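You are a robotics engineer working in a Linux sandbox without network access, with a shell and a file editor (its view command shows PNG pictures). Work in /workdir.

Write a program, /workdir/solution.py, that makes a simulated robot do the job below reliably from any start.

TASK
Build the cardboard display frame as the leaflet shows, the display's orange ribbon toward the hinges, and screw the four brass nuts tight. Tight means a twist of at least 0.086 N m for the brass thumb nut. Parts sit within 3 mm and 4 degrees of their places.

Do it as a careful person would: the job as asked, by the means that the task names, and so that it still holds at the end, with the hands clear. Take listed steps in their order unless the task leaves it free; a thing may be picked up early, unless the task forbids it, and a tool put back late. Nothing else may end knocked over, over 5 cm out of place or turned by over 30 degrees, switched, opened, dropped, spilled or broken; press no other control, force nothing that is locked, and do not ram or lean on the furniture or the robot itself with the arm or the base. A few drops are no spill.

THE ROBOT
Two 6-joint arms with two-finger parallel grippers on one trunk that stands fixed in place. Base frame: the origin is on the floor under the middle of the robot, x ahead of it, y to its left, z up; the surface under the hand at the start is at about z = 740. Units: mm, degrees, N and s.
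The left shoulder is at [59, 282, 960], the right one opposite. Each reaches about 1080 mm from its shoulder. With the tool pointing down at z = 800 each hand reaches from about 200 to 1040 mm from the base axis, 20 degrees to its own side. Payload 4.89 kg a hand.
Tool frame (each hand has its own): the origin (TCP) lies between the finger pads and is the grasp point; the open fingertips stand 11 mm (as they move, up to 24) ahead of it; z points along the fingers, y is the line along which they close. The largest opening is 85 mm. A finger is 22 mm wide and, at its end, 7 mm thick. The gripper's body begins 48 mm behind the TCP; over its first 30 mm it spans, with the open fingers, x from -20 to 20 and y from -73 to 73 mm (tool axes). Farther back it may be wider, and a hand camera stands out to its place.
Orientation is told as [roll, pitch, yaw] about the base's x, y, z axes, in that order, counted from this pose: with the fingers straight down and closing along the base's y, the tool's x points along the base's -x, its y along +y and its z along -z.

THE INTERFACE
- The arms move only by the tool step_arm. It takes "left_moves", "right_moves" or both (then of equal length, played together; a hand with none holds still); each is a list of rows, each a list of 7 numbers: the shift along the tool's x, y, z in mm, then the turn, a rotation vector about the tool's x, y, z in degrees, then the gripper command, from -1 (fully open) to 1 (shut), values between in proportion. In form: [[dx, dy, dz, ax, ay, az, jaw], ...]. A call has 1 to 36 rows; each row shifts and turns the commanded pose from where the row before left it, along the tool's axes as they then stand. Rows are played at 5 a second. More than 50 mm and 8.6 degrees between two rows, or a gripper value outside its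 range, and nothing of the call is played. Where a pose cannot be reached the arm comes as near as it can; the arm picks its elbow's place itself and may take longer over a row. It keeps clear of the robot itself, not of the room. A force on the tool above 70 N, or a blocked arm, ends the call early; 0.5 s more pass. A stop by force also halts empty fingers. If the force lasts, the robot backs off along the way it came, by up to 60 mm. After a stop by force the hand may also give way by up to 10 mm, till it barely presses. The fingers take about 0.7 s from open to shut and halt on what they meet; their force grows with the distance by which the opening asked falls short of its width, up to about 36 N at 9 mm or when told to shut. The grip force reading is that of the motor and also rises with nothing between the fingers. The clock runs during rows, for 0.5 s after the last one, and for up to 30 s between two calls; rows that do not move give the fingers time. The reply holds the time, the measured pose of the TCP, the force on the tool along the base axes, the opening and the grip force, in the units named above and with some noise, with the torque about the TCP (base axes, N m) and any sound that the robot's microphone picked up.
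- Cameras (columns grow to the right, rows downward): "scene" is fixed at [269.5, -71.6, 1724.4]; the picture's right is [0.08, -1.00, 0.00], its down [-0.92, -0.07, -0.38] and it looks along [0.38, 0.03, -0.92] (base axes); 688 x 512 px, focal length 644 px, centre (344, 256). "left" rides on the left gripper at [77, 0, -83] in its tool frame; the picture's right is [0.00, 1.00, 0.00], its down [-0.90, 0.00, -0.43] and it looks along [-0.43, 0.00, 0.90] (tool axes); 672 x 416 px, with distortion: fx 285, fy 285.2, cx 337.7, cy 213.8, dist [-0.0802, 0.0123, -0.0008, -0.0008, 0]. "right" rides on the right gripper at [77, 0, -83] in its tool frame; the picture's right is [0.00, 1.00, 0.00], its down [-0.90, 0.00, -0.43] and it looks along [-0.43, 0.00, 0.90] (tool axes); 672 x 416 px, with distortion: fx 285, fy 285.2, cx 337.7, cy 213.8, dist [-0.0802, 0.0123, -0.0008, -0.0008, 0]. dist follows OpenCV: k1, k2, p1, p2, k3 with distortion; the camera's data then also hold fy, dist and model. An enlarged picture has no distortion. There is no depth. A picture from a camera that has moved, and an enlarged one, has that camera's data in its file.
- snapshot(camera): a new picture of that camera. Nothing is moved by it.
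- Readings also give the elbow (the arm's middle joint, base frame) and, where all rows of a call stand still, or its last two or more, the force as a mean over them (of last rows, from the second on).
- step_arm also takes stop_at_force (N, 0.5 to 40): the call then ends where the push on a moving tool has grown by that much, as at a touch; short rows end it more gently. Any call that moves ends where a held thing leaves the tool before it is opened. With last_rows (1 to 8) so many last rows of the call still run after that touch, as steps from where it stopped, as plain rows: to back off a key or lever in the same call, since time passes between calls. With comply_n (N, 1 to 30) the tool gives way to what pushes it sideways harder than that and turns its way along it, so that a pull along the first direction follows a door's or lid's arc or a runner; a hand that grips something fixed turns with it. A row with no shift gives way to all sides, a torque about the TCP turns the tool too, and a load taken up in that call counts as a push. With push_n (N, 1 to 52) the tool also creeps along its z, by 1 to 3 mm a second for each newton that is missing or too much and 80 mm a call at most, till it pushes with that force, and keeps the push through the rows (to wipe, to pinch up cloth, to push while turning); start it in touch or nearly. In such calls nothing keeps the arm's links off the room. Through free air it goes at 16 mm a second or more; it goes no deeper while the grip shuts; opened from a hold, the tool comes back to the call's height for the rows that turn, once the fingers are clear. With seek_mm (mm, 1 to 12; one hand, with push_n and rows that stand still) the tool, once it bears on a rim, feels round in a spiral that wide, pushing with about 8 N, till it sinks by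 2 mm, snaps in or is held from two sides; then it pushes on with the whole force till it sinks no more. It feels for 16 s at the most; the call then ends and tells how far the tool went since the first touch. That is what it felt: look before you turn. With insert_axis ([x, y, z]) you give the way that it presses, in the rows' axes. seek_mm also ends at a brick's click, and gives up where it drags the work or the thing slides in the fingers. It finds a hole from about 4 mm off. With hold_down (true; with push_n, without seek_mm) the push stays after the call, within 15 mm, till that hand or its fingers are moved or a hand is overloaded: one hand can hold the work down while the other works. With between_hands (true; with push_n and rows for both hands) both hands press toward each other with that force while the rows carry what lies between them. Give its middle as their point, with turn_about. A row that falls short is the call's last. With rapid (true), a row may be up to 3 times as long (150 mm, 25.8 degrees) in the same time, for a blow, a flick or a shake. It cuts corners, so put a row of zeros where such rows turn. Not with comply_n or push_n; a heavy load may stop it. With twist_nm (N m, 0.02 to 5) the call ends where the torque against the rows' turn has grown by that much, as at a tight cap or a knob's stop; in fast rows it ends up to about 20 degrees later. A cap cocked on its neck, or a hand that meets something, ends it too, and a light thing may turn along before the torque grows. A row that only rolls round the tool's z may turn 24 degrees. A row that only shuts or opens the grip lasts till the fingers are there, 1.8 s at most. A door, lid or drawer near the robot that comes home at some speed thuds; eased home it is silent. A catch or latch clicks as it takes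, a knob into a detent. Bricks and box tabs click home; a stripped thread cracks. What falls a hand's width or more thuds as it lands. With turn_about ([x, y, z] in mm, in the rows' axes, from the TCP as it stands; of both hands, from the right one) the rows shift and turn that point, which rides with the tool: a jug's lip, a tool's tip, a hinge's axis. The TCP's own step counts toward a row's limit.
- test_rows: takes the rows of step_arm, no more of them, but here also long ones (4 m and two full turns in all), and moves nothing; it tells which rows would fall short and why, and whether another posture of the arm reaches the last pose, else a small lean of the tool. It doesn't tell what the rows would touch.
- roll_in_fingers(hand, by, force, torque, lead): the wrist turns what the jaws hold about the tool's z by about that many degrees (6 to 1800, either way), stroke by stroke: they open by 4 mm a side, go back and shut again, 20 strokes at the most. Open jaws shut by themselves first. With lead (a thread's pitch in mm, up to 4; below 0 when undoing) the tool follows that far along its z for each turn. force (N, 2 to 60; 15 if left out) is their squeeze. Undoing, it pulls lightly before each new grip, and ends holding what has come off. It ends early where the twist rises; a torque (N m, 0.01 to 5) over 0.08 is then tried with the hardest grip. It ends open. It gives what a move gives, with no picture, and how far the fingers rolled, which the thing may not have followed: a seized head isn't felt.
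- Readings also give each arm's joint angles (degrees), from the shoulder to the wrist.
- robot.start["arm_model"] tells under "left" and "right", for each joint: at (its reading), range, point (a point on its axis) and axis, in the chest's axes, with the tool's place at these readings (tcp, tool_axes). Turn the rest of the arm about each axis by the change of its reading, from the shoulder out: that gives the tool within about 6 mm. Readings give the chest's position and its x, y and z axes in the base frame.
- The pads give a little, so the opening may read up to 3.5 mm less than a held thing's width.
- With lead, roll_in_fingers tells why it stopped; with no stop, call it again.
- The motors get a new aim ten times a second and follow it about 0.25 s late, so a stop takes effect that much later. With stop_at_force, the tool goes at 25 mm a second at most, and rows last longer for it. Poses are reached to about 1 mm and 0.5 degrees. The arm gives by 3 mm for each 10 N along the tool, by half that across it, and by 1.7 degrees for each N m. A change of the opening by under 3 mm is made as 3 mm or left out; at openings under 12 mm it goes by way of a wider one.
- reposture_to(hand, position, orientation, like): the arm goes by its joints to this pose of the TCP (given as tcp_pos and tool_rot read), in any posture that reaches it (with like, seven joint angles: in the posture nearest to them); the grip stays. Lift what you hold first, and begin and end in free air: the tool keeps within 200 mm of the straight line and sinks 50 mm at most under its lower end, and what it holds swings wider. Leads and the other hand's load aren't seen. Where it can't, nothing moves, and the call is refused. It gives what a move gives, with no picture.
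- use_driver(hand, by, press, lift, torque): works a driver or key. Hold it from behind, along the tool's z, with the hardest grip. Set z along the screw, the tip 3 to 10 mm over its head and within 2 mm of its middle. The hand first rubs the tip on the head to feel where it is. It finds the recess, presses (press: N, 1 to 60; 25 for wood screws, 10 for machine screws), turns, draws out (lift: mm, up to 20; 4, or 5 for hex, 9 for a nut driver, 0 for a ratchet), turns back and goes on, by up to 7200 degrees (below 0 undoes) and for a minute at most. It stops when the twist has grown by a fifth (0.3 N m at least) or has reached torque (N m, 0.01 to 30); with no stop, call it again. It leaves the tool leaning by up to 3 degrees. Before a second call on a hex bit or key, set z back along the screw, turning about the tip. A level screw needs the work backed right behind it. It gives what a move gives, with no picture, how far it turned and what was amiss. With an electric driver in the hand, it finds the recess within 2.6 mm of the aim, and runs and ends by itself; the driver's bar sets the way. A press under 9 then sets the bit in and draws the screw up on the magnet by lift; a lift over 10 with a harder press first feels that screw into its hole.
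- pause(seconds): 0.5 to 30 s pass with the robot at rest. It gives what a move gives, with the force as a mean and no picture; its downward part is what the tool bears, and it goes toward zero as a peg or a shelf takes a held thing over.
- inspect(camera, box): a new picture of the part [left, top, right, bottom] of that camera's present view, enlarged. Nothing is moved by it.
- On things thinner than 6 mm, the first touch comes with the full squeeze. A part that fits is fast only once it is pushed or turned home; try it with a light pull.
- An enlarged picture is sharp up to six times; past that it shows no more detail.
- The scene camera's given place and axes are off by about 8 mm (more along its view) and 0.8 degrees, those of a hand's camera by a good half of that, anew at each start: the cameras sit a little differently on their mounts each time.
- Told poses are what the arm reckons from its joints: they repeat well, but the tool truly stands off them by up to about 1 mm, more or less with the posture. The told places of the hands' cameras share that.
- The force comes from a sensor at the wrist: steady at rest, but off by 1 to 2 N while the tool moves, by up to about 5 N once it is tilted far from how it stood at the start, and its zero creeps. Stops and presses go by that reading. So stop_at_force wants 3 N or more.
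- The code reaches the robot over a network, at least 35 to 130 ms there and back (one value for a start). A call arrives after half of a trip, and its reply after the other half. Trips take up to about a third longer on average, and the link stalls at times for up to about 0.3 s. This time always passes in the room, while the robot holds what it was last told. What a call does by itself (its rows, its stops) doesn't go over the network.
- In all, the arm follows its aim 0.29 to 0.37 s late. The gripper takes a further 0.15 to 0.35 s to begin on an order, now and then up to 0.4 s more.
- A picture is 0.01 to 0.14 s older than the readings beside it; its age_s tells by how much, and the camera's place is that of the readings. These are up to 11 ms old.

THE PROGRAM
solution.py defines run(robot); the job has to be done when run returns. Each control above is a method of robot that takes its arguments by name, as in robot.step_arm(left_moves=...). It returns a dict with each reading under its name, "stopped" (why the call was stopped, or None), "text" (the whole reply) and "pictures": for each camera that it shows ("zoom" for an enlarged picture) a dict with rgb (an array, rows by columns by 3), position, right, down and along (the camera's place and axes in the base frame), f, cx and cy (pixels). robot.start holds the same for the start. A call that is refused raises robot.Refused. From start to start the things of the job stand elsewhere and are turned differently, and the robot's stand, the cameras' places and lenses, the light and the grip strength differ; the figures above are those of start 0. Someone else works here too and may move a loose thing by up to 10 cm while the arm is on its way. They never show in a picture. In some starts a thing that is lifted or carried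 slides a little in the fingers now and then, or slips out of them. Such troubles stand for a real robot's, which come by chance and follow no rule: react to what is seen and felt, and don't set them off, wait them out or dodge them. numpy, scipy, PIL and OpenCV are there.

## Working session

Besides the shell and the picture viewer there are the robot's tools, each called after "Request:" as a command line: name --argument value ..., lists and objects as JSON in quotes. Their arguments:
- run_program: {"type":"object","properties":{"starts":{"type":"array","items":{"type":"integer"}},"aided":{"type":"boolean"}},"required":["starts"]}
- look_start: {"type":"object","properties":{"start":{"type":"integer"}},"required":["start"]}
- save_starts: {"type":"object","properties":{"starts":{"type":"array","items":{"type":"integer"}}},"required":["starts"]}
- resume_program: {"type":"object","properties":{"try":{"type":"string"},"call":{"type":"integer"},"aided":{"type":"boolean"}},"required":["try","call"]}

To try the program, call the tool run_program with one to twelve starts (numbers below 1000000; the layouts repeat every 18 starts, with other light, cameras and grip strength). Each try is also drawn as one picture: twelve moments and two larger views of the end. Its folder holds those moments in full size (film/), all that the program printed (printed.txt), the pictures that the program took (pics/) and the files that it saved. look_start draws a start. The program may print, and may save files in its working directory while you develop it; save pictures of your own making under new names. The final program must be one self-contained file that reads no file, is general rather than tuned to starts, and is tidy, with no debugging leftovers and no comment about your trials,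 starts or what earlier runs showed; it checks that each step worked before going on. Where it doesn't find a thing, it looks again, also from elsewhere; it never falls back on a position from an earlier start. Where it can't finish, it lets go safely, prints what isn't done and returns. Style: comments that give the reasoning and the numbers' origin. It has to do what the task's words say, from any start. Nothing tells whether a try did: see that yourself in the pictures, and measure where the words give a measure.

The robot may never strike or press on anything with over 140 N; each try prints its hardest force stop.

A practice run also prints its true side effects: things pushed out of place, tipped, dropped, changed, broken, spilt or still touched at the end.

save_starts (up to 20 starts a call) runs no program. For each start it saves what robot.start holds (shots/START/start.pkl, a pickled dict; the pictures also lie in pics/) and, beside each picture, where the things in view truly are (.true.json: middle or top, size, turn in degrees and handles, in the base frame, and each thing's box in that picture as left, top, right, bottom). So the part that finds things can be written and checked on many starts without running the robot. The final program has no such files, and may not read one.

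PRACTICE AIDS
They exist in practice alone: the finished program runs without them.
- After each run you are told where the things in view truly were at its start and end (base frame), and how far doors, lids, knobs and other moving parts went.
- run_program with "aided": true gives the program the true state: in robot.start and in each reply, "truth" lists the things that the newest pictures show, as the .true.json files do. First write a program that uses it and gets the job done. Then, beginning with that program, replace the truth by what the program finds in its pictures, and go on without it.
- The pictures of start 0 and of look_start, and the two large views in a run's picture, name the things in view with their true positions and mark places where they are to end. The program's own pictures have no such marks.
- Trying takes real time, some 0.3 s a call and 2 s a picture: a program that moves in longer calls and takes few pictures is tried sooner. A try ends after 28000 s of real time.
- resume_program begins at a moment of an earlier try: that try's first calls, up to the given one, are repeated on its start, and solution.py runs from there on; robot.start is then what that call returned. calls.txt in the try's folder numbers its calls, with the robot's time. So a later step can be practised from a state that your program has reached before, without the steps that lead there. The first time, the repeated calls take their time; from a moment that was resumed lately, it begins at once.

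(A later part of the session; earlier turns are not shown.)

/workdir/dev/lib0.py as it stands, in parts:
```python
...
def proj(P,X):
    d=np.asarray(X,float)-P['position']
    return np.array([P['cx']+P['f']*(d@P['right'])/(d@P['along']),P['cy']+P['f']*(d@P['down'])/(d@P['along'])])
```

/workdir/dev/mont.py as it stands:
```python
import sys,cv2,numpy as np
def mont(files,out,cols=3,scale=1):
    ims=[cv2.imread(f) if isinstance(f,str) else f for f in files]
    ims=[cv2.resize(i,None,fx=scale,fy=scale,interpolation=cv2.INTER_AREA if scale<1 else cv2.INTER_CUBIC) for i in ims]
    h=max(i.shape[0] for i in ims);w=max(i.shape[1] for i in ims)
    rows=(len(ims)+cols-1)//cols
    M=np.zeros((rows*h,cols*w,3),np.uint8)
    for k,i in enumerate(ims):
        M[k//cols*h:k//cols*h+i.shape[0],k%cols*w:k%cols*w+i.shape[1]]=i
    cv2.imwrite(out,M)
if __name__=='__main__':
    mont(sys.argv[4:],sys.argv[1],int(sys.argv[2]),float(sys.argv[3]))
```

```bash
cd /workdir/runs/004_start7; grep -v -e '^zoom' -e '^snap' printed.txt | cut -c1-420 | head -120; python3 ../../dev/mont.py ../../view/a.png 3 1 disp_side.png disp_side2.png plate_side.png nut_side.png touch-1.png touch1.png cal00.png cal04.png cal14.png
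```

```text
go [ 450  480 1050] [0 0 0] rt 0.5 | left t 1.9 [449.4, 479.8, 1049.6] [-0.2, -0.2, 0.0] F [-0.5, -0.6, 0.5] T [0.08, -0.09, 0.0] w 85.2 0.0 stop None []
go [ 560 -200  850] [ 0  0 20] rt 0.5 | right t 3.6 [559.7, -200.3, 849.9] [-0.3, 0.1, 20.2] F [-0.5, -0.2, 0.8] T [0.06, -0.1, 0.0] w 85.2 0.0 stop None []
zero | right t 4.5 [559.7, -200.3, 849.9] [0.0, 0.0, 20.1] F [-0.6, -0.5, 0.9] T [0.1, -0.1, 0.01] w 85.2 0.1 stop None []
zero | right t 5.4 [559.7, -200.3, 849.9] [0.0, 0.0, 20.1] F [-0.3, -0.6, 0.8] T [0.1, -0.06, 0.0] w 85.2 0.0 stop None []
zero | right t 6.3 [559.7, -200.3, 849.9] [0.0, 0.0, 20.1] F [-0.9, -0.9, 0.7] T [0.14, -0.14, 0.0] w 85.2 0.0 stop None []
zero | right t 7.2 [559.7, -200.3, 849.9] [0.0, 0.0, 20.1] F [-0.7, -0.5, 0.9] T [0.1, -0.12, 0.0] w 85.2 0.0 stop None []
pause | right t 8.8 [559.7, -200.3, 849.9] [0.0, 0.0, 20.1] F [-0.7, -0.7, 0.8] T [0.12, -0.12, 0.01] w 85.2 0.0 stop None []
pause | right t 10.4 [559.7, -200.3, 849.9] [0.0, 0.0, 20.1] F [-0.4, -0.4, 0.7] T [0.08, -0.07, 0.0] w 85.2 0.1 stop None []
x.2 | right t 11.3 [559.7, -200.3, 849.9] [0.0, 0.0, 20.1] F [-0.8, -0.3, 0.6] T [0.07, -0.13, 0.0] w 85.2 0.1 stop None []
x.2 | right t 12.2 [559.7, -200.3, 849.9] [0.0, 0.0, 20.1] F [-0.6, -0.8, 0.9] T [0.13, -0.1, 0.0] w 85.2 0.1 stop None []
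x.2 | right t 13.2 [559.7, -200.3, 849.9] [0.0, 0.0, 20.1] F [-0.6, -0.6, 0.6] T [0.1, -0.1, 0.01] w 85.2 0.1 stop None []
x.2 | right t 14.1 [559.7, -200.3, 849.9] [0.0, 0.0, 20.1] F [-0.9, -0.5, 1.0] T [0.1, -0.14, 0.01] w 85.2 0.0 stop None []
x.2 | right t 15.0 [558.3, -200.7, 850.0] [0.0, 0.0, 20.1] F [-0.1, -0.3, 0.4] T [0.06, -0.02, 0.0] w 85.2 0.1 stop None []
x.2 | right t 15.9 [558.3, -200.7, 849.9] [0.0, 0.0, 20.1] F [-0.4, -0.3, 0.7] T [0.05, -0.06, 0.0] w 85.2 0.1 stop None []
x-.5 | right t 16.8 [558.3, -200.7, 850.0] [0.0, 0.0, 20.1] F [-0.4, 0.2, 0.3] T [-0.01, -0.06, 0.0] w 85.2 0.1 stop None []
x-.5 | right t 17.7 [559.7, -200.5, 850.2] [0.0, 0.0, 20.1] F [-1.2, 0.2, 0.1] T [-0.01, -0.18, 0.0] w 85.2 0.0 stop None []
x-.5 | right t 18.6 [559.7, -200.5, 850.3] [0.0, 0.0, 20.1] F [-0.9, 0.4, 0.4] T [-0.04, -0.12, -0.01] w 85.2 0.1 stop None []
x-.5 | right t 19.5 [560.3, -199.7, 850.2] [-0.1, 0.0, 20.1] F [-1.1, -0.1, -0.1] T [0.02, -0.16, 0.0] w 85.2 0.0 stop None []
z5 | right t 20.4 [560.7, -199.5, 845.0] [-0.1, 0.0, 20.1] F [-0.8, 0.0, 0.6] T [0.01, -0.11, 0.01] w 85.2 0.1 stop None []
z5 | right t 21.3 [560.4, -199.3, 839.9] [0.0, 0.0, 20.1] F [-0.1, 0.5, 1.1] T [-0.04, -0.02, 0.02] w 85.2 0.1 stop None []
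z5 | right t 22.2 [560.2, -199.6, 835.0] [0.0, 0.0, 20.1] F [-0.3, -0.1, 0.2] T [0.04, -0.05, 0.01] w 85.2 0.1 stop None []
z5 | right t 23.2 [560.1, -199.5, 830.5] [-0.1, 0.0, 20.1] F [-0.3, 0.0, 0.7] T [0.01, -0.04, 0.0] w 85.2 0.1 stop None []
z-5 | right t 24.5 [560.2, -199.5, 834.8] [0.0, 0.0, 20.1] F [-0.4, 0.3, 0.7] T [-0.03, -0.06, -0.02] w 85.2 0.1 stop None []
z-5 | right t 25.8 [560.0, -199.4, 840.1] [-0.1, 0.0, 20.1] F [-0.3, 0.4, -0.4] T [-0.05, -0.04, -0.01] w 85.2 0.1 stop None []
z-5 | right t 27.1 [560.0, -199.5, 844.9] [-0.1, 0.0, 20.1] F [-0.3, -0.6, 0.0] T [0.1, -0.03, -0.01] w 85.2 0.0 stop None []
z-5 | right t 28.4 [560.9, -200.0, 850.0] [0.0, 0.0, 20.1] F [-0.7, -0.8, 0.3] T [0.11, -0.09, -0.01] w 85.2 0.0 stop None []
rz.2 | right t 29.3 [560.9, -200.0, 850.0] [0.0, 0.0, 20.1] F [-0.7, -1.0, 0.1] T [0.15, -0.11, -0.01] w 85.2 0.0 stop None []
rz.2 | right t 30.2 [560.9, -200.0, 850.0] [0.0, 0.0, 19.6] F [-0.8, -0.6, 0.4] T [0.1, -0.11, -0.01] w 85.2 0.0 stop None []
rz.2 | right t 31.1 [560.9, -200.0, 850.0] [0.0, 0.0, 19.6] F [-0.8, -0.3, 0.1] T [0.05, -0.1, -0.01] w 85.2 0.0 stop None []
rz20 | right t 32.0 [560.9, -200.0, 850.0] [-0.1, 0.0, -0.4] F [-1.0, 0.2, -0.3] T [-0.02, -0.14, 0.0] w 85.2 0.2 stop None []
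rz20 | right t 32.9 [560.9, -200.0, 849.9] [-0.1, 0.0, -20.6] F [-0.4, 0.3, -0.9] T [-0.03, -0.06, -0.02] w 85.2 0.1 stop None []
rz20 | right t 33.8 [560.9, -200.0, 849.9] [-0.1, 0.0, -40.8] F [-0.6, -0.2, 0.5] T [0.04, -0.09, -0.01] w 85.2 0.1 stop None []
every row is in reach
{'stopped': None, 'text': 'every row is in reach', 'every row is in reach': '', 'truth': [{'name': 'oak back plate', 'centre': [730.0, 33.0, 756.0], 'size': [154.0, 96.0, 32.0], 'yaw': -37.0, 'tilt': 0, 'foot_top_z': [740.0, 772.0]}, {'name': 'brown spacer sheet', 'centre': [516.0, 92.0, 754.0], 'size': [154.0, 78.0, 4.0], 'yaw': -44.0, 'tilt': 0, 'foot_top_z': [752.0, 756.0]}, {'name': 'brown spacer sheet', 'centre'
go [ 620 -220  780] [ 0  0 45] rt 0.8 | right t 37.0 [619.2, -219.5, 779.7] [-0.1, -0.3, 45.3] F [-1.2, 0.0, 0.0] T [0.01, -0.18, 0.01] w 85.2 0.1 stop None []
wait | right t 38.4 [619.2, -219.5, 779.7] [-0.1, -0.2, 45.3] F [-1.5, 0.6, 0.4] T [-0.08, -0.21, 0.01] w 85.2 0.1 stop None []
touch -1 | right t 43.1 [620.2, -219.4, 740.0] [-0.1, -0.2, 45.3] F [-1.1, 0.7, 0.6] T [-0.1, -0.15, 0.01] w 85.2 0.1 stop None []
t: 43.1
left_tcp_pos: [449.7, 479.4, 1049.7]
left_tool_rot: [0.0, -0.1, 0.0]
left_wrist_force: [0.0, -0.7, 0.8]
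left_wrist_torque: [0.1, 0.0, 0.0]
left_grip_width: 85.2
left_grip_force: 0.0
left_joint angles: [-28.6, -15.5, 0.0, 117.0, 101.5, 89.9, -28.6]
left_elbow: [-37.0, 359.0, 1369.0]
right_tcp_pos: [620.2, -219.4, 740.0]
right_tool_rot: [-0.1, -0.2, 45.3]
right_wrist_force: [-1.1, 0.7, 0.6]
right_wrist_torque: [-0.1, -0.15, 0.01]
right_grip_width: 85.2
right_grip_force: 0.1
right_joint angles: [6.6, 36.4, 0.0, 108.3, 145.0, 89.9, -38.6]
right_elbow: [309.9, -384.1, 1302.1]
right joints allow a turn about the tool's z of: [210.0, -130.0]
chest position: [0.2, -0.1, 960.1]
chest axes: [[1.0, 0.0, 0.0], [0.0, 1.0, 0.0], [0.0, 0.0, 1.0]]
pause | right t 44.7 [620.1, -219.4, 740.0] [-0.1, -0.2, 45.3] F [-0.8, 0.1, 0.3] T [-0.02, -0.11, 0.01] w 85.2 0.0 stop None []
go [ 620 -220  780] [ 0  0 45] rt 0.5 | right t 45.9 [619.1, -220.3, 779.1] [0.2, 0.2, 44.8] F [-0.5, -0.4, 0.0] T [0.07, -0.08, 0.0] w 77.2 0.1 stop None []
wait | right t 47.2 [619.3, -220.1, 779.1] [0.2, 0.2, 44.8] F [-0.5, -0.2, 0.4] T [0.04, -0.07, -0.01] w 77.2 0.1 stop None []
touch -0.8 | right t 51.9 [619.8, -220.3, 740.0] [0.2, 0.2, 44.8] F [-0.2, 0.2, 0.7] T [-0.01, -0.03, 0.01] w 77.2 0.0 stop None []

pause | right t 53.5 [619.7, -220.3, 739.9] [0.2, 0.2, 44.8] F [-0.1, -0.1, 0.4] T [0.02, -0.02, 0.02] w 77.2 0.1 stop None []
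go [ 620 -220  780] [ 0  0 45] rt 0.4 | right t 54.7 [619.2, -220.1, 779.6] [-0.2, -0.4, 45.3] F [-0.3, -0.2, 0.3] T [0.05, -0.04, -0.01] w 64.0 0.1 stop None []
wait | right t 56.0 [619.3, -219.9, 779.9] [-0.1, -0.4, 45.3] F [-0.5, -0.3, 0.2] T [0.05, -0.06, -0.01] w 64.0 0.1 stop None []
touch -0.5 | right t 60.8 [620.0, -219.9, 740.2] [-0.2, -0.4, 45.3] F [-0.7, 0.3, 0.0] T [-0.02, -0.11, 0.01] w 64.0 0.0 stop None []

pause | right t 62.4 [619.9, -219.9, 739.7] [-0.2, -0.4, 45.3] F [-0.6, -0.2, -0.5] T [0.05, -0.09, 0.01] w 64.0 0.0 stop None []
go [ 620 -220  780] [ 0  0 45] rt 0.6 | right t 64.2 [620.2, -220.0, 779.8] [0.0, 0.4, 44.8] F [-1.2, 0.4, -0.2] T [-0.04, -0.16, -0.01] w 47.2 0.1 stop None []
wait | right t 65.5 [620.3, -220.0, 779.8] [0.0, 0.4, 44.9] F [-0.9, 0.2, -0.3] T [-0.01, -0.13, -0.01] w 47.2 0.0 stop None []
touch -0.1 | right t 70.2 [619.8, -219.7, 740.3] [0.0, 0.4, 44.8] F [-0.6, 0.3, 0.6] T [-0.01, -0.08, 0.02] w 47.2 0.1 stop None []

pause | right t 71.8 [619.8, -219.8, 740.3] [0.0, 0.4, 44.8] F [-0.7, 0.5, 0.4] T [-0.05, -0.1, 0.02] w 47.2 0.0 stop None []
go [ 620 -220  780] [ 0  0 45] rt 0.5 | right t 73.5 [619.8, -220.8, 780.1] [0.1, -0.1, 44.8] F [-0.4, 0.3, -0.4] T [-0.03, -0.05, 0.0] w 30.0 0.2 stop None []
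wait | right t 74.8 [619.8, -220.7, 780.0] [0.1, -0.1, 44.8] F [-0.6, 0.5, -0.2] T [-0.05, -0.08, -0.01] w 30.0 0.0 stop None []
touch 0.3 | right t 79.5 [620.7, -220.2, 740.3] [0.1, -0.1, 44.8] F [-0.7, 0.1, 1.4] T [0.0, -0.09, 0.02] w 30.0 0.0 stop None []

pause | right t 81.1 [620.7, -220.2, 740.4] [0.1, -0.1, 44.8] F [-1.0, 0.1, 1.2] T [0.01, -0.13, 0.02] w 30.0 0.0 stop None []
go [ 620 -220  780] [ 0  0 45] rt 0.4 | right t 82.7 [619.3, -220.3, 779.9] [0.1, -0.1, 45.3] F [-0.5, -0.7, 0.4] T [0.12, -0.06, 0.0] w 17.2 0.1 stop None []
wait | right t 84.0 [619.3, -220.2, 779.9] [0.1, -0.1, 45.3] F [-0.6, -0.5, 0.3] T [0.08, -0.08, 0.0] w 17.2 0.1 stop None []
touch 0.6 | right t 88.7 [619.7, -220.2, 739.9] [0.1, -0.1, 45.3] F [-0.8, 0.0, 1.2] T [0.01, -0.12, 0.02] w 17.2 0.1 stop None []

pause | right t 90.3 [619.7, -220.2, 739.9] [0.1, -0.1, 45.3] F [-0.9, 0.4, 0.7] T [-0.05, -0.13, 0.02] w 17.2 0.1 stop None []
go [ 620 -220  780] [ 0  0 45] rt 0.4 | right t 91.6 [619.8, -219.8, 779.7] [0.1, -0.1, 44.8] F [-0.8, 0.2, 0.0] T [-0.02, -0.11, 0.0] w 0.0 19.9 stop None []
wait | right t 92.9 [619.8, -219.7, 779.6] [0.1, -0.1, 44.8] F [-1.0, 0.2, 0.5] T [-0.02, -0.14, -0.01] w 0.0 19.9 stop None []
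touch 1 | right t 97.6 [620.4, -219.6, 740.0] [0.1, -0.1, 44.8] F [-0.6, 0.1, 0.2] T [0.01, -0.07, 0.02] w 0.0 20.1 stop None []

pause | right t 99.2 [620.3, -219.6, 739.9] [0.1, -0.1, 44.8] F [-0.4, 0.0, 0.4] T [0.02, -0.04, 0.02] w 0.0 20.1 stop None []
go [ 620 -220  880] [ 0  0 45] rt 0.6 | right t 100.8 [619.0, -219.5, 879.4] [0.0, 0.1, 45.3] F [-0.9, 0.0, -0.4] T [0.02, -0.11, 0.0] w 85.2 0.0 stop None []
go [500.5  76.5 880. ]  rt 0.7 | right t 103.2 [501.5, 77.7, 879.4] [-0.3, 0.3, 44.7] F [-1.3, 0.3, 0.5] T [0.0, -0.2, 0.01] w 85.2 0.1 stop None []
go [516.   70.1 880. ]  rt 0.6 | right t 105.3 [516.2, 69.3, 879.8] [-0.1, -0.4, 90.4] F [-0.3, -0.1, 0.4] T [0.02, -0.04, 0.01] w 85.2 0.0 stop None []
go [531.5  76.5 880. ]  rt 0.7 | right t 107.3 [531.5, 76.3, 880.2] [0.3, 0.0, 134.9] F [-1.2, -0.1, 0.4] T [0.03, -0.17, 0.01] w 85.2 0.0 stop None []
go [494.1  92.  880. ]  rt 1.1 | right t 111.6 [494.1, 92.1, 879.8] [0.0, 0.1, -0.4] F [-0.5, -0.4, 0.3] T [0.09, -0.08, 0.01] w 85.2 0.1 stop None []
go [500.5 107.5 880. ]  rt 0.9 | right t 113.6 [501.0, 108.0, 880.0] [0.2, 0.0, -44.9] F [-1.4, -0.5, 0.5] T [0.09, -0.2, 0.0] w 85.2 0.1 stop None []
go [516.  113.9 880. ]  rt 0.6 | right t 115.6 [516.5, 113.7, 879.9] [0.0, -0.1, -90.0] F [-1.3, 0.2, -0.4] T [-0.04, -0.17, 0.01] w 85.2 0.0 stop None []
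go [531.5 107.5 880. ]  rt 0.6 | right t 117.7 [531.4, 107.8, 879.7] [-0.1, 0.3, -135.0] F [-1.2, 0.4, 1.0] T [-0.05, -0.16, 0.01] w 85.2 0.1 stop None []
go [539.   69.  877.6]  rt 1.0 | right t 120.9 [538.3, 68.7, 877.8] [-0.2, 24.8, -44.7] F [-0.8, 1.6, -0.4] T [-0.14, -0.08, 0.01] w 85.2 0.1 stop None []
go [548.6  92.  877.6]  rt 0.6 | right t 122.9 [549.1, 92.1, 877.9] [-0.1, 25.0, -0.4] F [-1.0, 0.9, -0.3] T [-0.09, -0.16, 0.04] w 85.2 0.0 stop None []
go [539.  115.  877.6]  rt 0.6 | right t 125.0 [538.9, 114.7, 877.9] [0.1, 24.6, 45.1] F [-0.1, -0.1, -0.8] T [-0.01, -0.03, 0.01] w 85.2 0.1 stop None []
go [471.5  47.5 865. ]  rt 0.6 | right t 127.1 [471.6, 47.6, 865.5] [0.0, -19.8, 44.9] F [-0.8, -0.1, 0.5] T [0.01, -0.04, -0.01] w 85.2 0.1 stop None []
go [463.5 113.6 868.4]  rt 0.5 | right t 128.9 [463.3, 113.3, 868.0] [-25.1, 0.1, 45.0] F [-0.9, -0.9, -0.3] T [0.11, -0.1, 0.12] w 85.2 0.1 stop None []
go [537.6  39.5 868.4]  rt 0.6 | right t 131.1 [537.6, 40.0, 868.7] [25.1, 0.1, 45.3] F [-0.8, 0.8, 0.2] T [-0.07, -0.12, -0.02] w 85.2 0.1 stop None []
go [470.1  46.1 970. ]  rt 0.8 | right t 132.8 [470.4, 45.0, 969.7] [0.2, -0.2, 44.9] F [-0.9, 0.6, -0.2] T [-0.06, -0.14, 0.01] w 85.2 0.1 stop None []
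go [518.8  94.8 826. ]  rt 0.5 | right t 134.4 [518.8, 94.5, 825.4] [-0.3, 0.3, 44.9] F [-1.0, -0.5, 1.1] T [0.1, -0.16, 0.02] w 85.2 0.1 stop None []
go [773.1  88.7 821.3]  rt 1.0 | right t 136.6 [772.3, 88.0, 822.3] [0.3, -35.1, 52.7] F [-0.9, 1.7, 0.8] T [-0.22, 0.02, -0.12] w 85.2 0.0 stop None []
go [773.1  88.7 821.3]  rt 0.5 | right t 137.7 [773.1, 89.2, 820.3] [-0.3, -35.2, 53.1] F [-1.3, 0.6, 1.1] T [-0.1, -0.03, -0.11] w 85.2 0.0 stop None []
go [692.1 -17.3 821.3]  rt 0.5 | right t 139.3 [693.2, -17.5, 822.3] [0.0, -35.1, 53.3] F [-0.6, 1.1, 0.3] T [-0.1, 0.04, -0.09] w 85.2 0.0 stop None []
go [ 630.7 -141.3  798. ]  rt 0.6 | right t 140.9 [629.7, -140.7, 798.3] [0.3, -39.9, 44.7] F [-0.1, 1.4, 0.6] T [-0.14, 0.14, -0.08] w 85.2 0.0 stop None []
```

View /workdir/view/a.png

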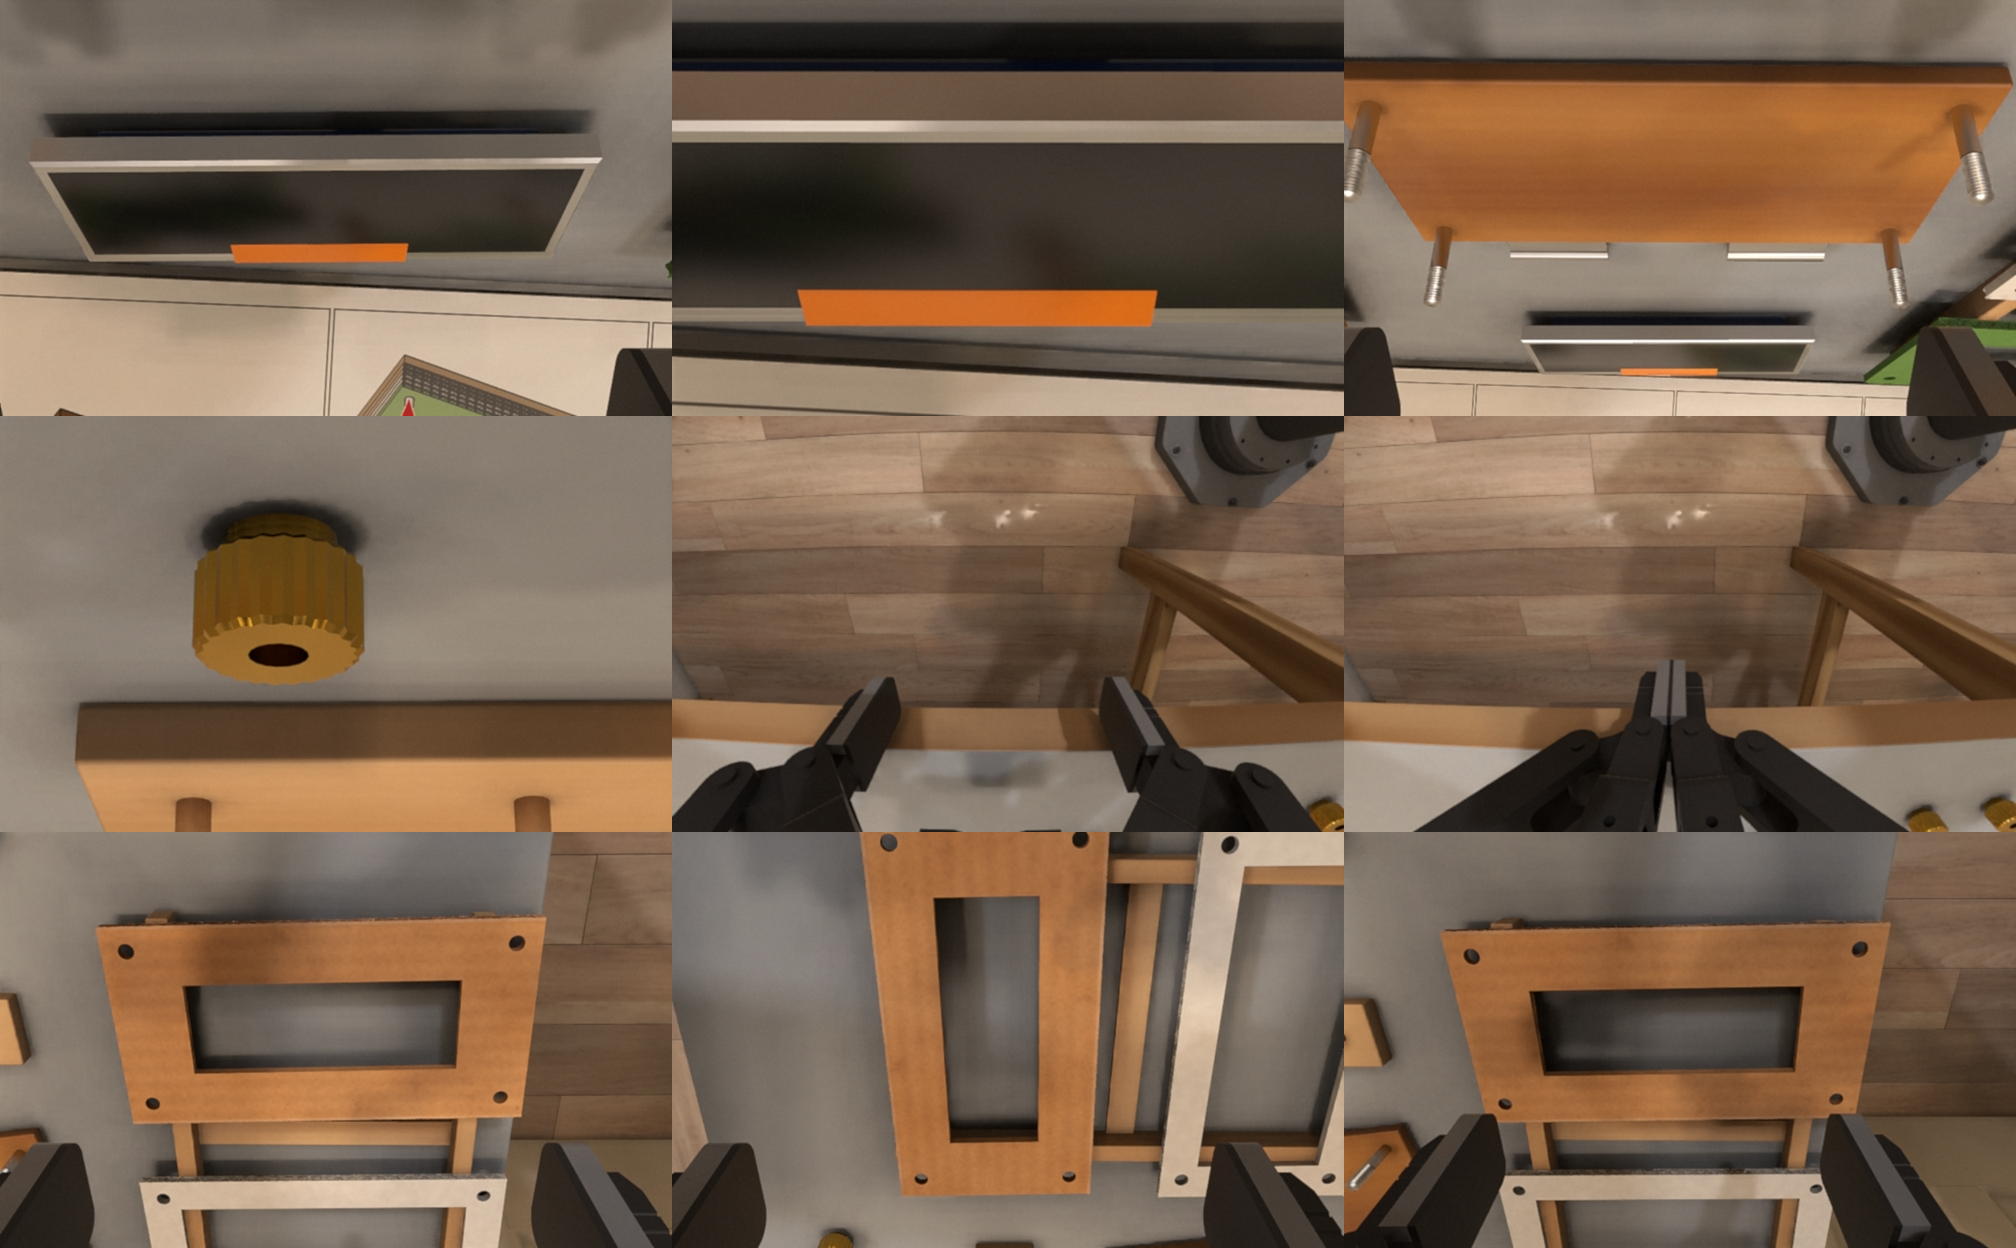

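```bash
cd /workdir; cat > dev/ba1.py <<'E'
import pickle,numpy as np,cv2,sys
sys.path.insert(0,'dev')
from lib0 import *
from scipy.optimize import least_squares
from scipy.ndimage import map_coordinates
D='runs/004_start7/'
c=np.array([516,92,756.]);a=np.radians(-44);Rm=Rot.from_euler('z',a).as_matrix()
H=np.array([[sx*68,sy*31,0] for sx in(-1,1) for sy in(-1,1)],float)
obs=[]
for k in range(15):
    d=pickle.load(open(D+'cal%02d.pkl'%k,'rb'));P=d['pic'];im=P['rgb'].astype(np.float32)
    p=np.array(d['read'].get('right_tcp_pos',[0,0,0]))
    red=im[...,0]-im[...,2]
    uv=[]
    for j,hh in enumerate(H):
        u=proj(P,c+Rm@hh)
        if not(12<u[0]<660 and 12<u[1]<404): continue
        m=(red<0.45*np.percentile(red[max(0,int(u[1])-25):int(u[1])+25,max(0,int(u[0])-25):int(u[0])+25],70)).astype(np.uint8)
        n,l,st,ce=cv2.connectedComponentsWithStats(m)
        ok=[i for i in range(1,n) if 30<st[i,4]<600 and np.linalg.norm(ce[i]-u)<25]
        if not ok: continue
        i=min(ok,key=lambda i:np.linalg.norm(ce[i]-u))
        # subpixel ellipse
        th=np.linspace(0,2*np.pi,40,endpoint=False);r=np.arange(0,14,.1)
        pts=[]
        for t in th:
            pr=map_coordinates(im[...,0],[ce[i][1]+r*np.sin(t),ce[i][0]+r*np.cos(t)],order=1)
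            g=np.gradient(cv2.GaussianBlur(pr[None],(0,0),5)[0]); q=np.argmax(g)
            pts.append(ce[i]+r[q]*np.array([np.cos(t),np.sin(t)]))
        e=cv2.fitEllipse(np.array(pts,np.float32))
        obs.append((k,j,np.array(e[0]),P)); uv.append((j,np.round(np.array(e[0])-u,1),np.round(max(e[1])*((c+Rm@hh-P['position'])@P['along'])/P['f'],2)))
    print(k,uv)
def res(x,off=0):
    r=[]
    for k,j,u,P in obs:
        Rc=np.array([P['right'],P['down'],P['along']]).T
        pos=P['position']+Rc@x[:3]; Rc=Rc@Rot.from_rotvec(x[3:6]).as_matrix()
        X=c+x[6:9]+Rm@Rot.from_rotvec(x[9:12]).as_matrix()@(H[j]*[1+x[12],1+x[13],1])
        q=Rc.T@(X-pos)
        r+=list((np.array([P['cx']+off,P['cy']+off])+P['f']*(1+x[14])*q[:2]/q[2]-u)*q[2]/P['f'])
    return np.array(r)
for name,free in (('all',range(15)),('fixf',range(14))):
  for off in (0,-.5):
    free=list(free)
    def f(y):
        x=np.zeros(15);x[free]=y;return res(x,off)
    s=least_squares(f,np.zeros(len(free)),loss='soft_l1',f_scale=.3)
    x=np.zeros(15);x[free]=s.x
    print(name,off,'rms',s.fun.std(),'cam',x[:3].round(2),np.degrees(x[3:6]).round(2),'obj',x[6:9].round(2),np.degrees(x[9:12]).round(2),'holes',68*(1+x[12]),31*(1+x[13]),'f',x[14])
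r=s.fun.reshape(-1,2)
for k in range(15): print(k,np.round([r[i] for i,o in enumerate(obs) if o[0]==k],2).tolist())
print(d['read'].keys(),P.keys())
E
python3 dev/ba1.py
```

```text
0 [(0, array([-15.6, -14.5]), np.float64(5.71)), (1, array([-14.1, -13.3]), np.float64(5.62)), (2, array([-15.7, -14.4]), np.float64(5.8)), (3, array([-13.5, -13.4]), np.float64(5.55))]
1 [(0, array([-10.7, -14.1]), np.float64(5.6)), (1, array([ -9.9, -13.5]), np.float64(5.4)), (2, array([-13.2, -12.5]), np.float64(6.14)), (3, array([-12.2, -14.9]), np.float64(5.8))]
2 [(0, array([ -7.1, -12.5]), np.float64(5.44)), (1, array([ -6.6, -12.5]), np.float64(5.48)), (2, array([ -9.3, -12.2]), np.float64(6.19)), (3, array([ -9.1, -14.1]), np.float64(5.84))]
3 [(1, array([-19.7, -11.5]), np.float64(5.67)), (2, array([-16.3, -11. ]), np.float64(5.63)), (3, array([-15.4, -11.4]), np.float64(5.42))]
4 [(0, array([-19.7,  -6.9]), np.float64(5.9)), (1, array([-20.6,  -5.9]), np.float64(5.71)), (2, array([-14.4,  -8.4]), np.float64(5.4)), (3, array([-15.5,  -8.7]), np.float64(5.47))]
5 [(0, array([-11.9,  -5.2]), np.float64(5.84)), (2, array([-11.9,  -7.1]), np.float64(5.36)), (3, array([-13.8,  -6.2]), np.float64(5.58))]
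6 [(0, array([-7.4, -6.4]), np.float64(5.62)), (1, array([-8.9, -5.3]), np.float64(5.73)), (2, array([-10.2,  -7.2]), np.float64(5.49)), (3, array([-11.4,  -6.2]), np.float64(5.65))]
7 [(0, array([-16.8,  -3.9]), np.float64(5.57)), (1, array([-17.3,  -4. ]), np.float64(5.55)), (2, array([-15.9,  -5.7]), np.float64(5.48)), (3, array([-17.1,  -5.8]), np.float64(5.34))]
8 [(0, array([-18.6,  -7.8]), np.float64(5.86)), (1, array([-19. ,  -9.1]), np.float64(5.5)), (2, array([-17.1,  -9.3]), np.float64(5.54)), (3, array([12.3,  8. ]), np.float64(9.29))]
9 [(0, array([-16.5, -12.5]), np.float64(5.57)), (1, array([-16.5, -13.3]), np.float64(5.43)), (2, array([-15.1, -12.3]), np.float64(5.45)), (3, array([-14.6, -13. ]), np.float64(5.43))]
10 [(0, array([-16.6, -15.6]), np.float64(5.85)), (2, array([-17.8, -15.3]), np.float64(5.87)), (3, array([-14.2, -13.3]), np.float64(5.64))]
11 [(0, array([-17.7, -17. ]), np.float64(5.64)), (1, array([-15.7, -16.1]), np.float64(5.77)), (2, array([-13.2, -14.1]), np.float64(5.66)), (3, array([-12. , -13.3]), np.float64(5.61))]
12 [(0, array([-15.6, -14. ]), np.float64(5.73)), (3, array([-18.6, -13.8]), np.float64(5.89))]
13 [(0, array([-14.7, -17.7]), np.float64(5.53)), (1, array([-13.6, -16.9]), np.float64(5.49)), (2, array([-15.2, -17.2]), np.float64(5.57)), (3, array([-13.4, -16.4]), np.float64(5.46))]
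14 [(0, array([13.3,  9.7]), np.float64(8.86)), (1, array([-14.8, -12.2]), np.float64(5.59)), (2, array([-15.9, -12.6]), np.float64(6.04)), (3, array([-13.1, -12. ]), np.float64(5.64))]
all 0 rms 1.741236993648712 cam [5.22 0.62 0.76] [-0.57 -0.16  0.03] obj [-0.37 -1.94 -1.86] [-0.06  0.02  0.02] holes 66.94457629098015 30.53281456843923 f 0.015557998079685031
all -0.5 rms 1.7402723330364382 cam [5.05 0.46 0.77] [-0.56 -0.17 -0.02] obj [-0.37 -1.94 -1.86] [-0.05  0.01  0.07] holes 66.93163932871451 30.527948525434912 f 0.015776341286545488
fixf 0 rms 1.737021833192331 cam [5.22 0.71 0.83] [-0.56 -0.15  0.04] obj [-0.38 -1.97 -1.75] [-0.03  0.03  0.01] holes 67.92811508046462 30.977338049817558 f 0.0
fixf -0.5 rms 1.735989057394232 cam [5.05 0.55 0.84] [-0.55 -0.15 -0.01] obj [-0.38 -1.97 -1.74] [-0.02  0.03  0.06] holes 67.9306590698835 30.97975399820856 f 0.0
0 [[-0.33, -0.09], [-0.3, -0.19], [-0.26, 0.03], [-0.18, -0.1]]
1 [[-0.04, -0.16], [0.01, -0.25], [-0.15, -1.27], [0.06, -0.04]]
2 [[0.01, -0.01], [0.06, -0.04], [-0.06, -0.56], [-0.16, 0.17]]
3 [[0.15, 0.14], [0.17, 0.03], [0.14, 0.07]]
4 [[0.11, 0.18], [0.14, -0.25], [0.11, 0.05], [0.08, 0.17]]
5 [[-0.26, 0.32], [-0.13, 0.15], [-0.13, 0.15]]
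6 [[0.07, -0.0], [0.09, 0.06], [0.05, 0.24], [0.03, 0.19]]
7 [[-0.09, -0.21], [-0.02, -0.25], [-0.07, -0.28], [-0.09, -0.22]]
8 [[0.18, -0.36], [0.22, 0.08], [0.29, -0.01], [-10.92, -6.89]]
9 [[0.14, 0.02], [0.06, 0.12], [0.12, 0.09], [0.2, 0.03]]
10 [[0.06, -0.03], [0.01, 0.01], [0.09, -0.13]]
11 [[0.33, 0.24], [0.37, 0.26], [0.37, 0.16], [0.65, 0.04]]
12 [[-0.03, 0.22], [0.26, 0.05]]
13 [[-0.35, 0.13], [-0.32, 0.1], [-0.13, 0.08], [-0.13, -0.06]]
14 [[-10.41, -7.92], [0.08, 0.15], [-0.3, 0.03], [-0.2, 0.09]]
dict_keys(['stopped', 'text', '1.56 times; it has an f, cx and cy of its own']) dict_keys(['position', 'right', 'down', 'along', 'f', 'cx', 'cy', 'age_s', 'rgb'])
```

```bash
cd /workdir; cat > dev/meas.py <<'E'
import pickle,numpy as np,cv2,sys
from scipy.spatial.transform import Rotation as Rot
CT=np.array([5.05,.55,.84]);CR=np.radians([-.55,-.15,-.01])
def load(f):
    P=pickle.load(open(f,'rb'))['pic']
    Rc=np.array([P['right'],P['down'],P['along']]).T
    P['pos']=P['position']+Rc@CT;P['R']=Rc@Rot.from_rotvec(CR).as_matrix();return P
def proj(P,X):
    q=(np.asarray(X,float)-P['pos'])@P['R']
    return np.stack([P['cx']-.5+P['f']*q[...,0]/q[...,2],P['cy']-.5+P['f']*q[...,1]/q[...,2]],-1)
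def ortho(P,c,yaw,w,h,s=6,ax=None):
    Rm=Rot.from_euler('z',yaw,degrees=True).as_matrix()
    u,v=np.meshgrid((np.arange(w*s)+.5)/s-w/2,(np.arange(h*s)+.5)/s-h/2)
    X=np.array(c)+u[...,None]*Rm[:,0]+v[...,None]*(Rm[:,1] if ax is None else np.array(ax))
    m=proj(P,X).astype(np.float32)
    return cv2.remap(P['rgb'],m[...,0],m[...,1],cv2.INTER_CUBIC)
def edges(pr,s,w,thr=2.):
    g=np.linalg.norm(np.gradient(pr.astype(float),axis=0),axis=1)
    o=[]
    for i in range(2,len(g)-2):
        if g[i]>thr and g[i]==g[i-2:i+3].max():
            o.append((round(float((i+.5+.5*(g[i-1]-g[i+1])/(g[i-1]-2*g[i]+g[i+1]-1e-9))/s-w/2),2),int(g[i])))
    return o
if __name__=='__main__':
  for f,c,yaw in [('003_start7/brown_z',[515.6,90,754.25],-44),('004_start7/cal09',[515.6,90,754.25],-44),('003_start7/white_z',[594.6,167,754.25],-44),('003_start7/green_z',[672.6,244,754.25],-45),('003_start7/display_z',[810.6,137,752.3],-37),('003_start7/plate_side_z',[729.6,31,744.3],-37),('004_start7/plate_side',[729.6,31,744.3],-37),('003_start7/pegs_z',[657.6,-44,746.3],-45)]:
    P=load('runs/'+f+'.pkl');o=ortho(P,c,yaw,180,130)
    print(f);print(' x',edges(o[65*6-20:65*6+20].mean(0),6,180));print(' y',edges(o[:,90*6-20:90*6+20].mean(1),6,130))
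    print(' y35',edges(o[:,125*6-20:125*6+20].mean(1),6,130));print(' x@20',edges(o[85*6-5:85*6+5].mean(0),6,180));print(' x@46',edges(o[111*6-5:111*6+5].mean(0),6,180))
    cv2.imwrite('view/o_'+f.split('/')[1]+'.png',o[...,::-1])
E
python3 dev/meas.py
```

```text
003_start7/brown_z
 x [(-86.5, 2), (-76.82, 17), (-49.8, 29), (-43.75, 4), (46.89, 6), (49.21, 16), (50.1, 19), (77.21, 15), (87.84, 45)]
 y [(-53.27, 74), (-40.03, 18), (-38.9, 5), (-17.97, 26), (-16.49, 3), (17.9, 18), (38.86, 3), (40.13, 29), (43.9, 2), (44.44, 2), (46.4, 20), (57.69, 23), (58.96, 5), (61.09, 51)]
 y35 [(-53.22, 68), (-39.98, 15), (-38.77, 3), (-17.9, 26), (-16.58, 4), (17.89, 18), (38.91, 5), (40.19, 27), (43.33, 2), (45.65, 15), (56.88, 16), (58.4, 2), (59.3, 2), (61.12, 37)]
 x@20 [(-76.91, 14), (-32.24, 2), (72.9, 2), (77.21, 11), (87.95, 54)]
 x@46 [(-80.75, 24), (-73.83, 4), (-69.4, 4), (-59.69, 31), (-51.98, 26), (-50.88, 3), (-49.65, 7), (-25.78, 2), (52.33, 2), (53.41, 2), (54.62, 12), (62.11, 16), (67.72, 2), (88.11, 56)]
004_start7/cal09
 x [(-87.4, 2), (-76.85, 14), (-49.83, 22), (-43.75, 4), (46.48, 4), (49.06, 17), (49.99, 15), (77.1, 16)]
 y [(-40.06, 19), (-38.97, 5), (-17.95, 25), (-16.11, 2), (17.59, 14), (38.85, 4), (40.16, 27), (43.46, 2), (46.08, 16), (50.81, 2), (57.61, 23), (59.57, 3)]
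 y35 [(-40.02, 15), (-38.83, 3), (-17.82, 20), (17.83, 16), (39.03, 3), (40.2, 24), (45.49, 19), (56.77, 15), (58.74, 2), (59.52, 2)]
 x@20 [(-76.85, 12), (-5.92, 2), (77.06, 11)]
 x@46 [(-88.57, 15), (-81.16, 16), (-73.88, 4), (-69.32, 4), (-59.69, 28), (-51.93, 23), (-49.69, 10), (48.56, 2), (52.26, 3), (54.48, 16), (62.09, 17), (68.19, 2), (69.69, 2), (74.2, 2)]
003_start7/white_z
 x [(-77.72, 38), (-61.91, 34), (-59.77, 2), (-53.97, 16), (-50.52, 3), (-49.26, 2), (49.83, 2), (52.47, 10), (59.54, 7), (60.5, 28), (76.32, 21), (86.53, 35)]
 y [(-61.21, 2), (-59.83, 21), (-48.64, 24), (-46.62, 3), (-45.76, 2), (-40.33, 33), (-25.5, 36), (-16.36, 3), (24.02, 8), (24.93, 18), (28.95, 79)]
 y35 [(-61.8, 2), (-60.64, 12), (-49.45, 14), (-47.92, 2), (-46.68, 3), (-40.64, 27), (-25.73, 32), (23.74, 14), (24.66, 14), (29.04, 69)]
 x@20 [(-81.11, 13), (-77.59, 38), (-61.79, 35), (-60.93, 3), (-59.6, 2), (-53.5, 16), (-52.58, 2), (-51.2, 3), (-49.78, 2), (-48.48, 2), (46.29, 2), (50.2, 2), (52.96, 9), (57.27, 2), (58.53, 2), (59.7, 3), (60.62, 23), (76.46, 20), (86.62, 35)]
 x@46 []
003_start7/green_z
 x [(-77.47, 4), (-55.54, 19), (-54.74, 14), (-53.61, 7), (-50.02, 2), (-48.53, 2), (47.93, 9), (49.65, 8), (52.43, 9), (53.49, 16), (54.44, 20), (76.41, 8), (86.94, 24)]
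 y [(-52.3, 72), (-50.72, 4), (-44.15, 2), (-43.23, 4), (-40.95, 9), (-40.21, 21), (-19.71, 12), (-14.69, 3), (-13.56, 2), (12.07, 2), (13.22, 2), (17.44, 3), (19.31, 12), (40.05, 4)]
 y35 [(-51.73, 54), (-50.12, 2), (-42.9, 7), (-40.15, 22), (-19.69, 12), (12.38, 3), (13.55, 3), (17.41, 2), (19.38, 13), (40.01, 6)]
 x@20 [(-77.5, 8), (54.47, 2), (76.4, 9)]
 x@46 [(-89.6, 2), (-89.07, 2), (-76.55, 8), (-75.93, 6), (-69.99, 2), (-69.14, 3)]
003_start7/display_z
 x [(-87.19, 2), (-61.04, 8), (-60.41, 25), (-58.13, 42), (55.87, 42), (58.7, 21), (61.2, 2), (86.63, 26)]
 y [(-56.58, 108), (-27.52, 2), (-26.41, 15), (-24.24, 24), (-23.06, 10), (-20.78, 39), (14.02, 29), (24.47, 20), (31.28, 2), (49.26, 4), (50.36, 2), (51.34, 8), (52.93, 20), (59.27, 2), (60.25, 19), (61.09, 19)]
 y35 [(-56.78, 101), (-31.17, 2), (-27.73, 5), (-26.25, 20), (-24.07, 17), (-22.96, 6), (-20.63, 51), (19.33, 44), (20.21, 2), (23.76, 22), (44.62, 3), (45.79, 6), (47.14, 5), (48.56, 25), (55.96, 19), (56.81, 19)]
 x@20 [(-89.27, 4), (-87.99, 2), (-83.78, 2), (-60.51, 18), (-23.2, 18), (20.73, 17), (41.24, 2), (55.88, 8), (58.12, 14), (61.38, 2)]
 x@46 [(-88.22, 14), (-18.09, 2), (42.37, 2), (46.84, 2), (47.77, 2), (49.1, 2), (50.32, 2), (51.77, 2), (52.87, 3), (53.83, 3), (55.38, 2), (56.7, 2), (57.73, 3), (59.03, 2), (60.2, 4)]
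003_start7/plate_side_z
 x [(-77.51, 11), (76.63, 12), (88.95, 15)]
 y [(-56.93, 59), (-52.43, 2), (-50.79, 2), (-49.86, 7), (-46.94, 10), (-45.99, 2), (33.07, 6)]
 y35 [(-56.98, 38), (-51.13, 2), (-50.11, 3), (-47.25, 7), (32.7, 7), (41.56, 18), (42.94, 26), (44.38, 33), (45.44, 40), (46.85, 3), (47.83, 3)]
 x@20 [(-77.34, 11), (76.86, 11)]
 x@46 [(-83.58, 2), (-79.43, 13), (-77.75, 27), (-76.36, 30), (-74.02, 8), (-73.08, 3), (-52.37, 20), (-20.21, 32), (19.99, 20), (52.21, 9), (52.88, 2), (74.25, 8), (75.19, 7), (77.09, 32), (78.47, 28), (80.49, 9)]
004_start7/plate_side
 x [(-89.4, 8), (-88.71, 9), (-87.26, 8), (-86.44, 7), (-85.56, 8), (-84.82, 3), (-83.82, 3), (-77.79, 13), (76.71, 14), (83.56, 2), (84.78, 2), (86.35, 5), (87.55, 8), (88.65, 16)]
 y [(-59.21, 2), (-53.83, 18), (-52.41, 5), (-46.14, 15), (-45.04, 5), (32.98, 2), (34.36, 8)]
 y35 [(-55.75, 2), (-54.02, 14), (-52.85, 4), (-46.7, 14), (-45.35, 4), (33.76, 5), (34.43, 4), (40.67, 9), (42.09, 23), (42.52, 21), (43.55, 7), (44.48, 8), (45.94, 24), (48.04, 3)]
 x@20 [(-77.63, 15), (-56.27, 2), (76.84, 14)]
 x@46 [(-78.43, 18), (-76.85, 4), (-75.99, 4), (-74.85, 2), (-74.04, 5), (-72.84, 24), (-52.55, 29), (-20.3, 36), (5.4, 2), (19.77, 38), (34.4, 2), (52.26, 16), (73.0, 27), (76.25, 5), (78.75, 15)]
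003_start7/pegs_z
 x [(-75.86, 16), (-66.86, 6), (-64.5, 2), (-63.59, 5), (-61.24, 10), (-23.85, 5), (-22.94, 3), (-20.27, 4), (-19.15, 6), (17.67, 2), (18.74, 7), (20.19, 6), (23.49, 6), (60.85, 8), (63.48, 5), (66.74, 4), (75.44, 12), (86.63, 31)]
 y [(-52.74, 72), (-17.26, 6), (-14.65, 10), (13.04, 9), (14.73, 2), (50.79, 10), (55.57, 14), (56.74, 2)]
 y35 [(-52.56, 101), (-17.29, 4), (-14.59, 20), (-13.6, 2), (13.13, 14), (16.25, 2), (17.22, 2), (55.59, 10), (56.56, 2), (60.3, 13), (61.41, 2)]
 x@20 []
 x@46 [(-74.46, 2), (-71.87, 13), (-66.55, 2), (-46.48, 2), (-35.67, 2), (-34.41, 2), (37.01, 2)]
```

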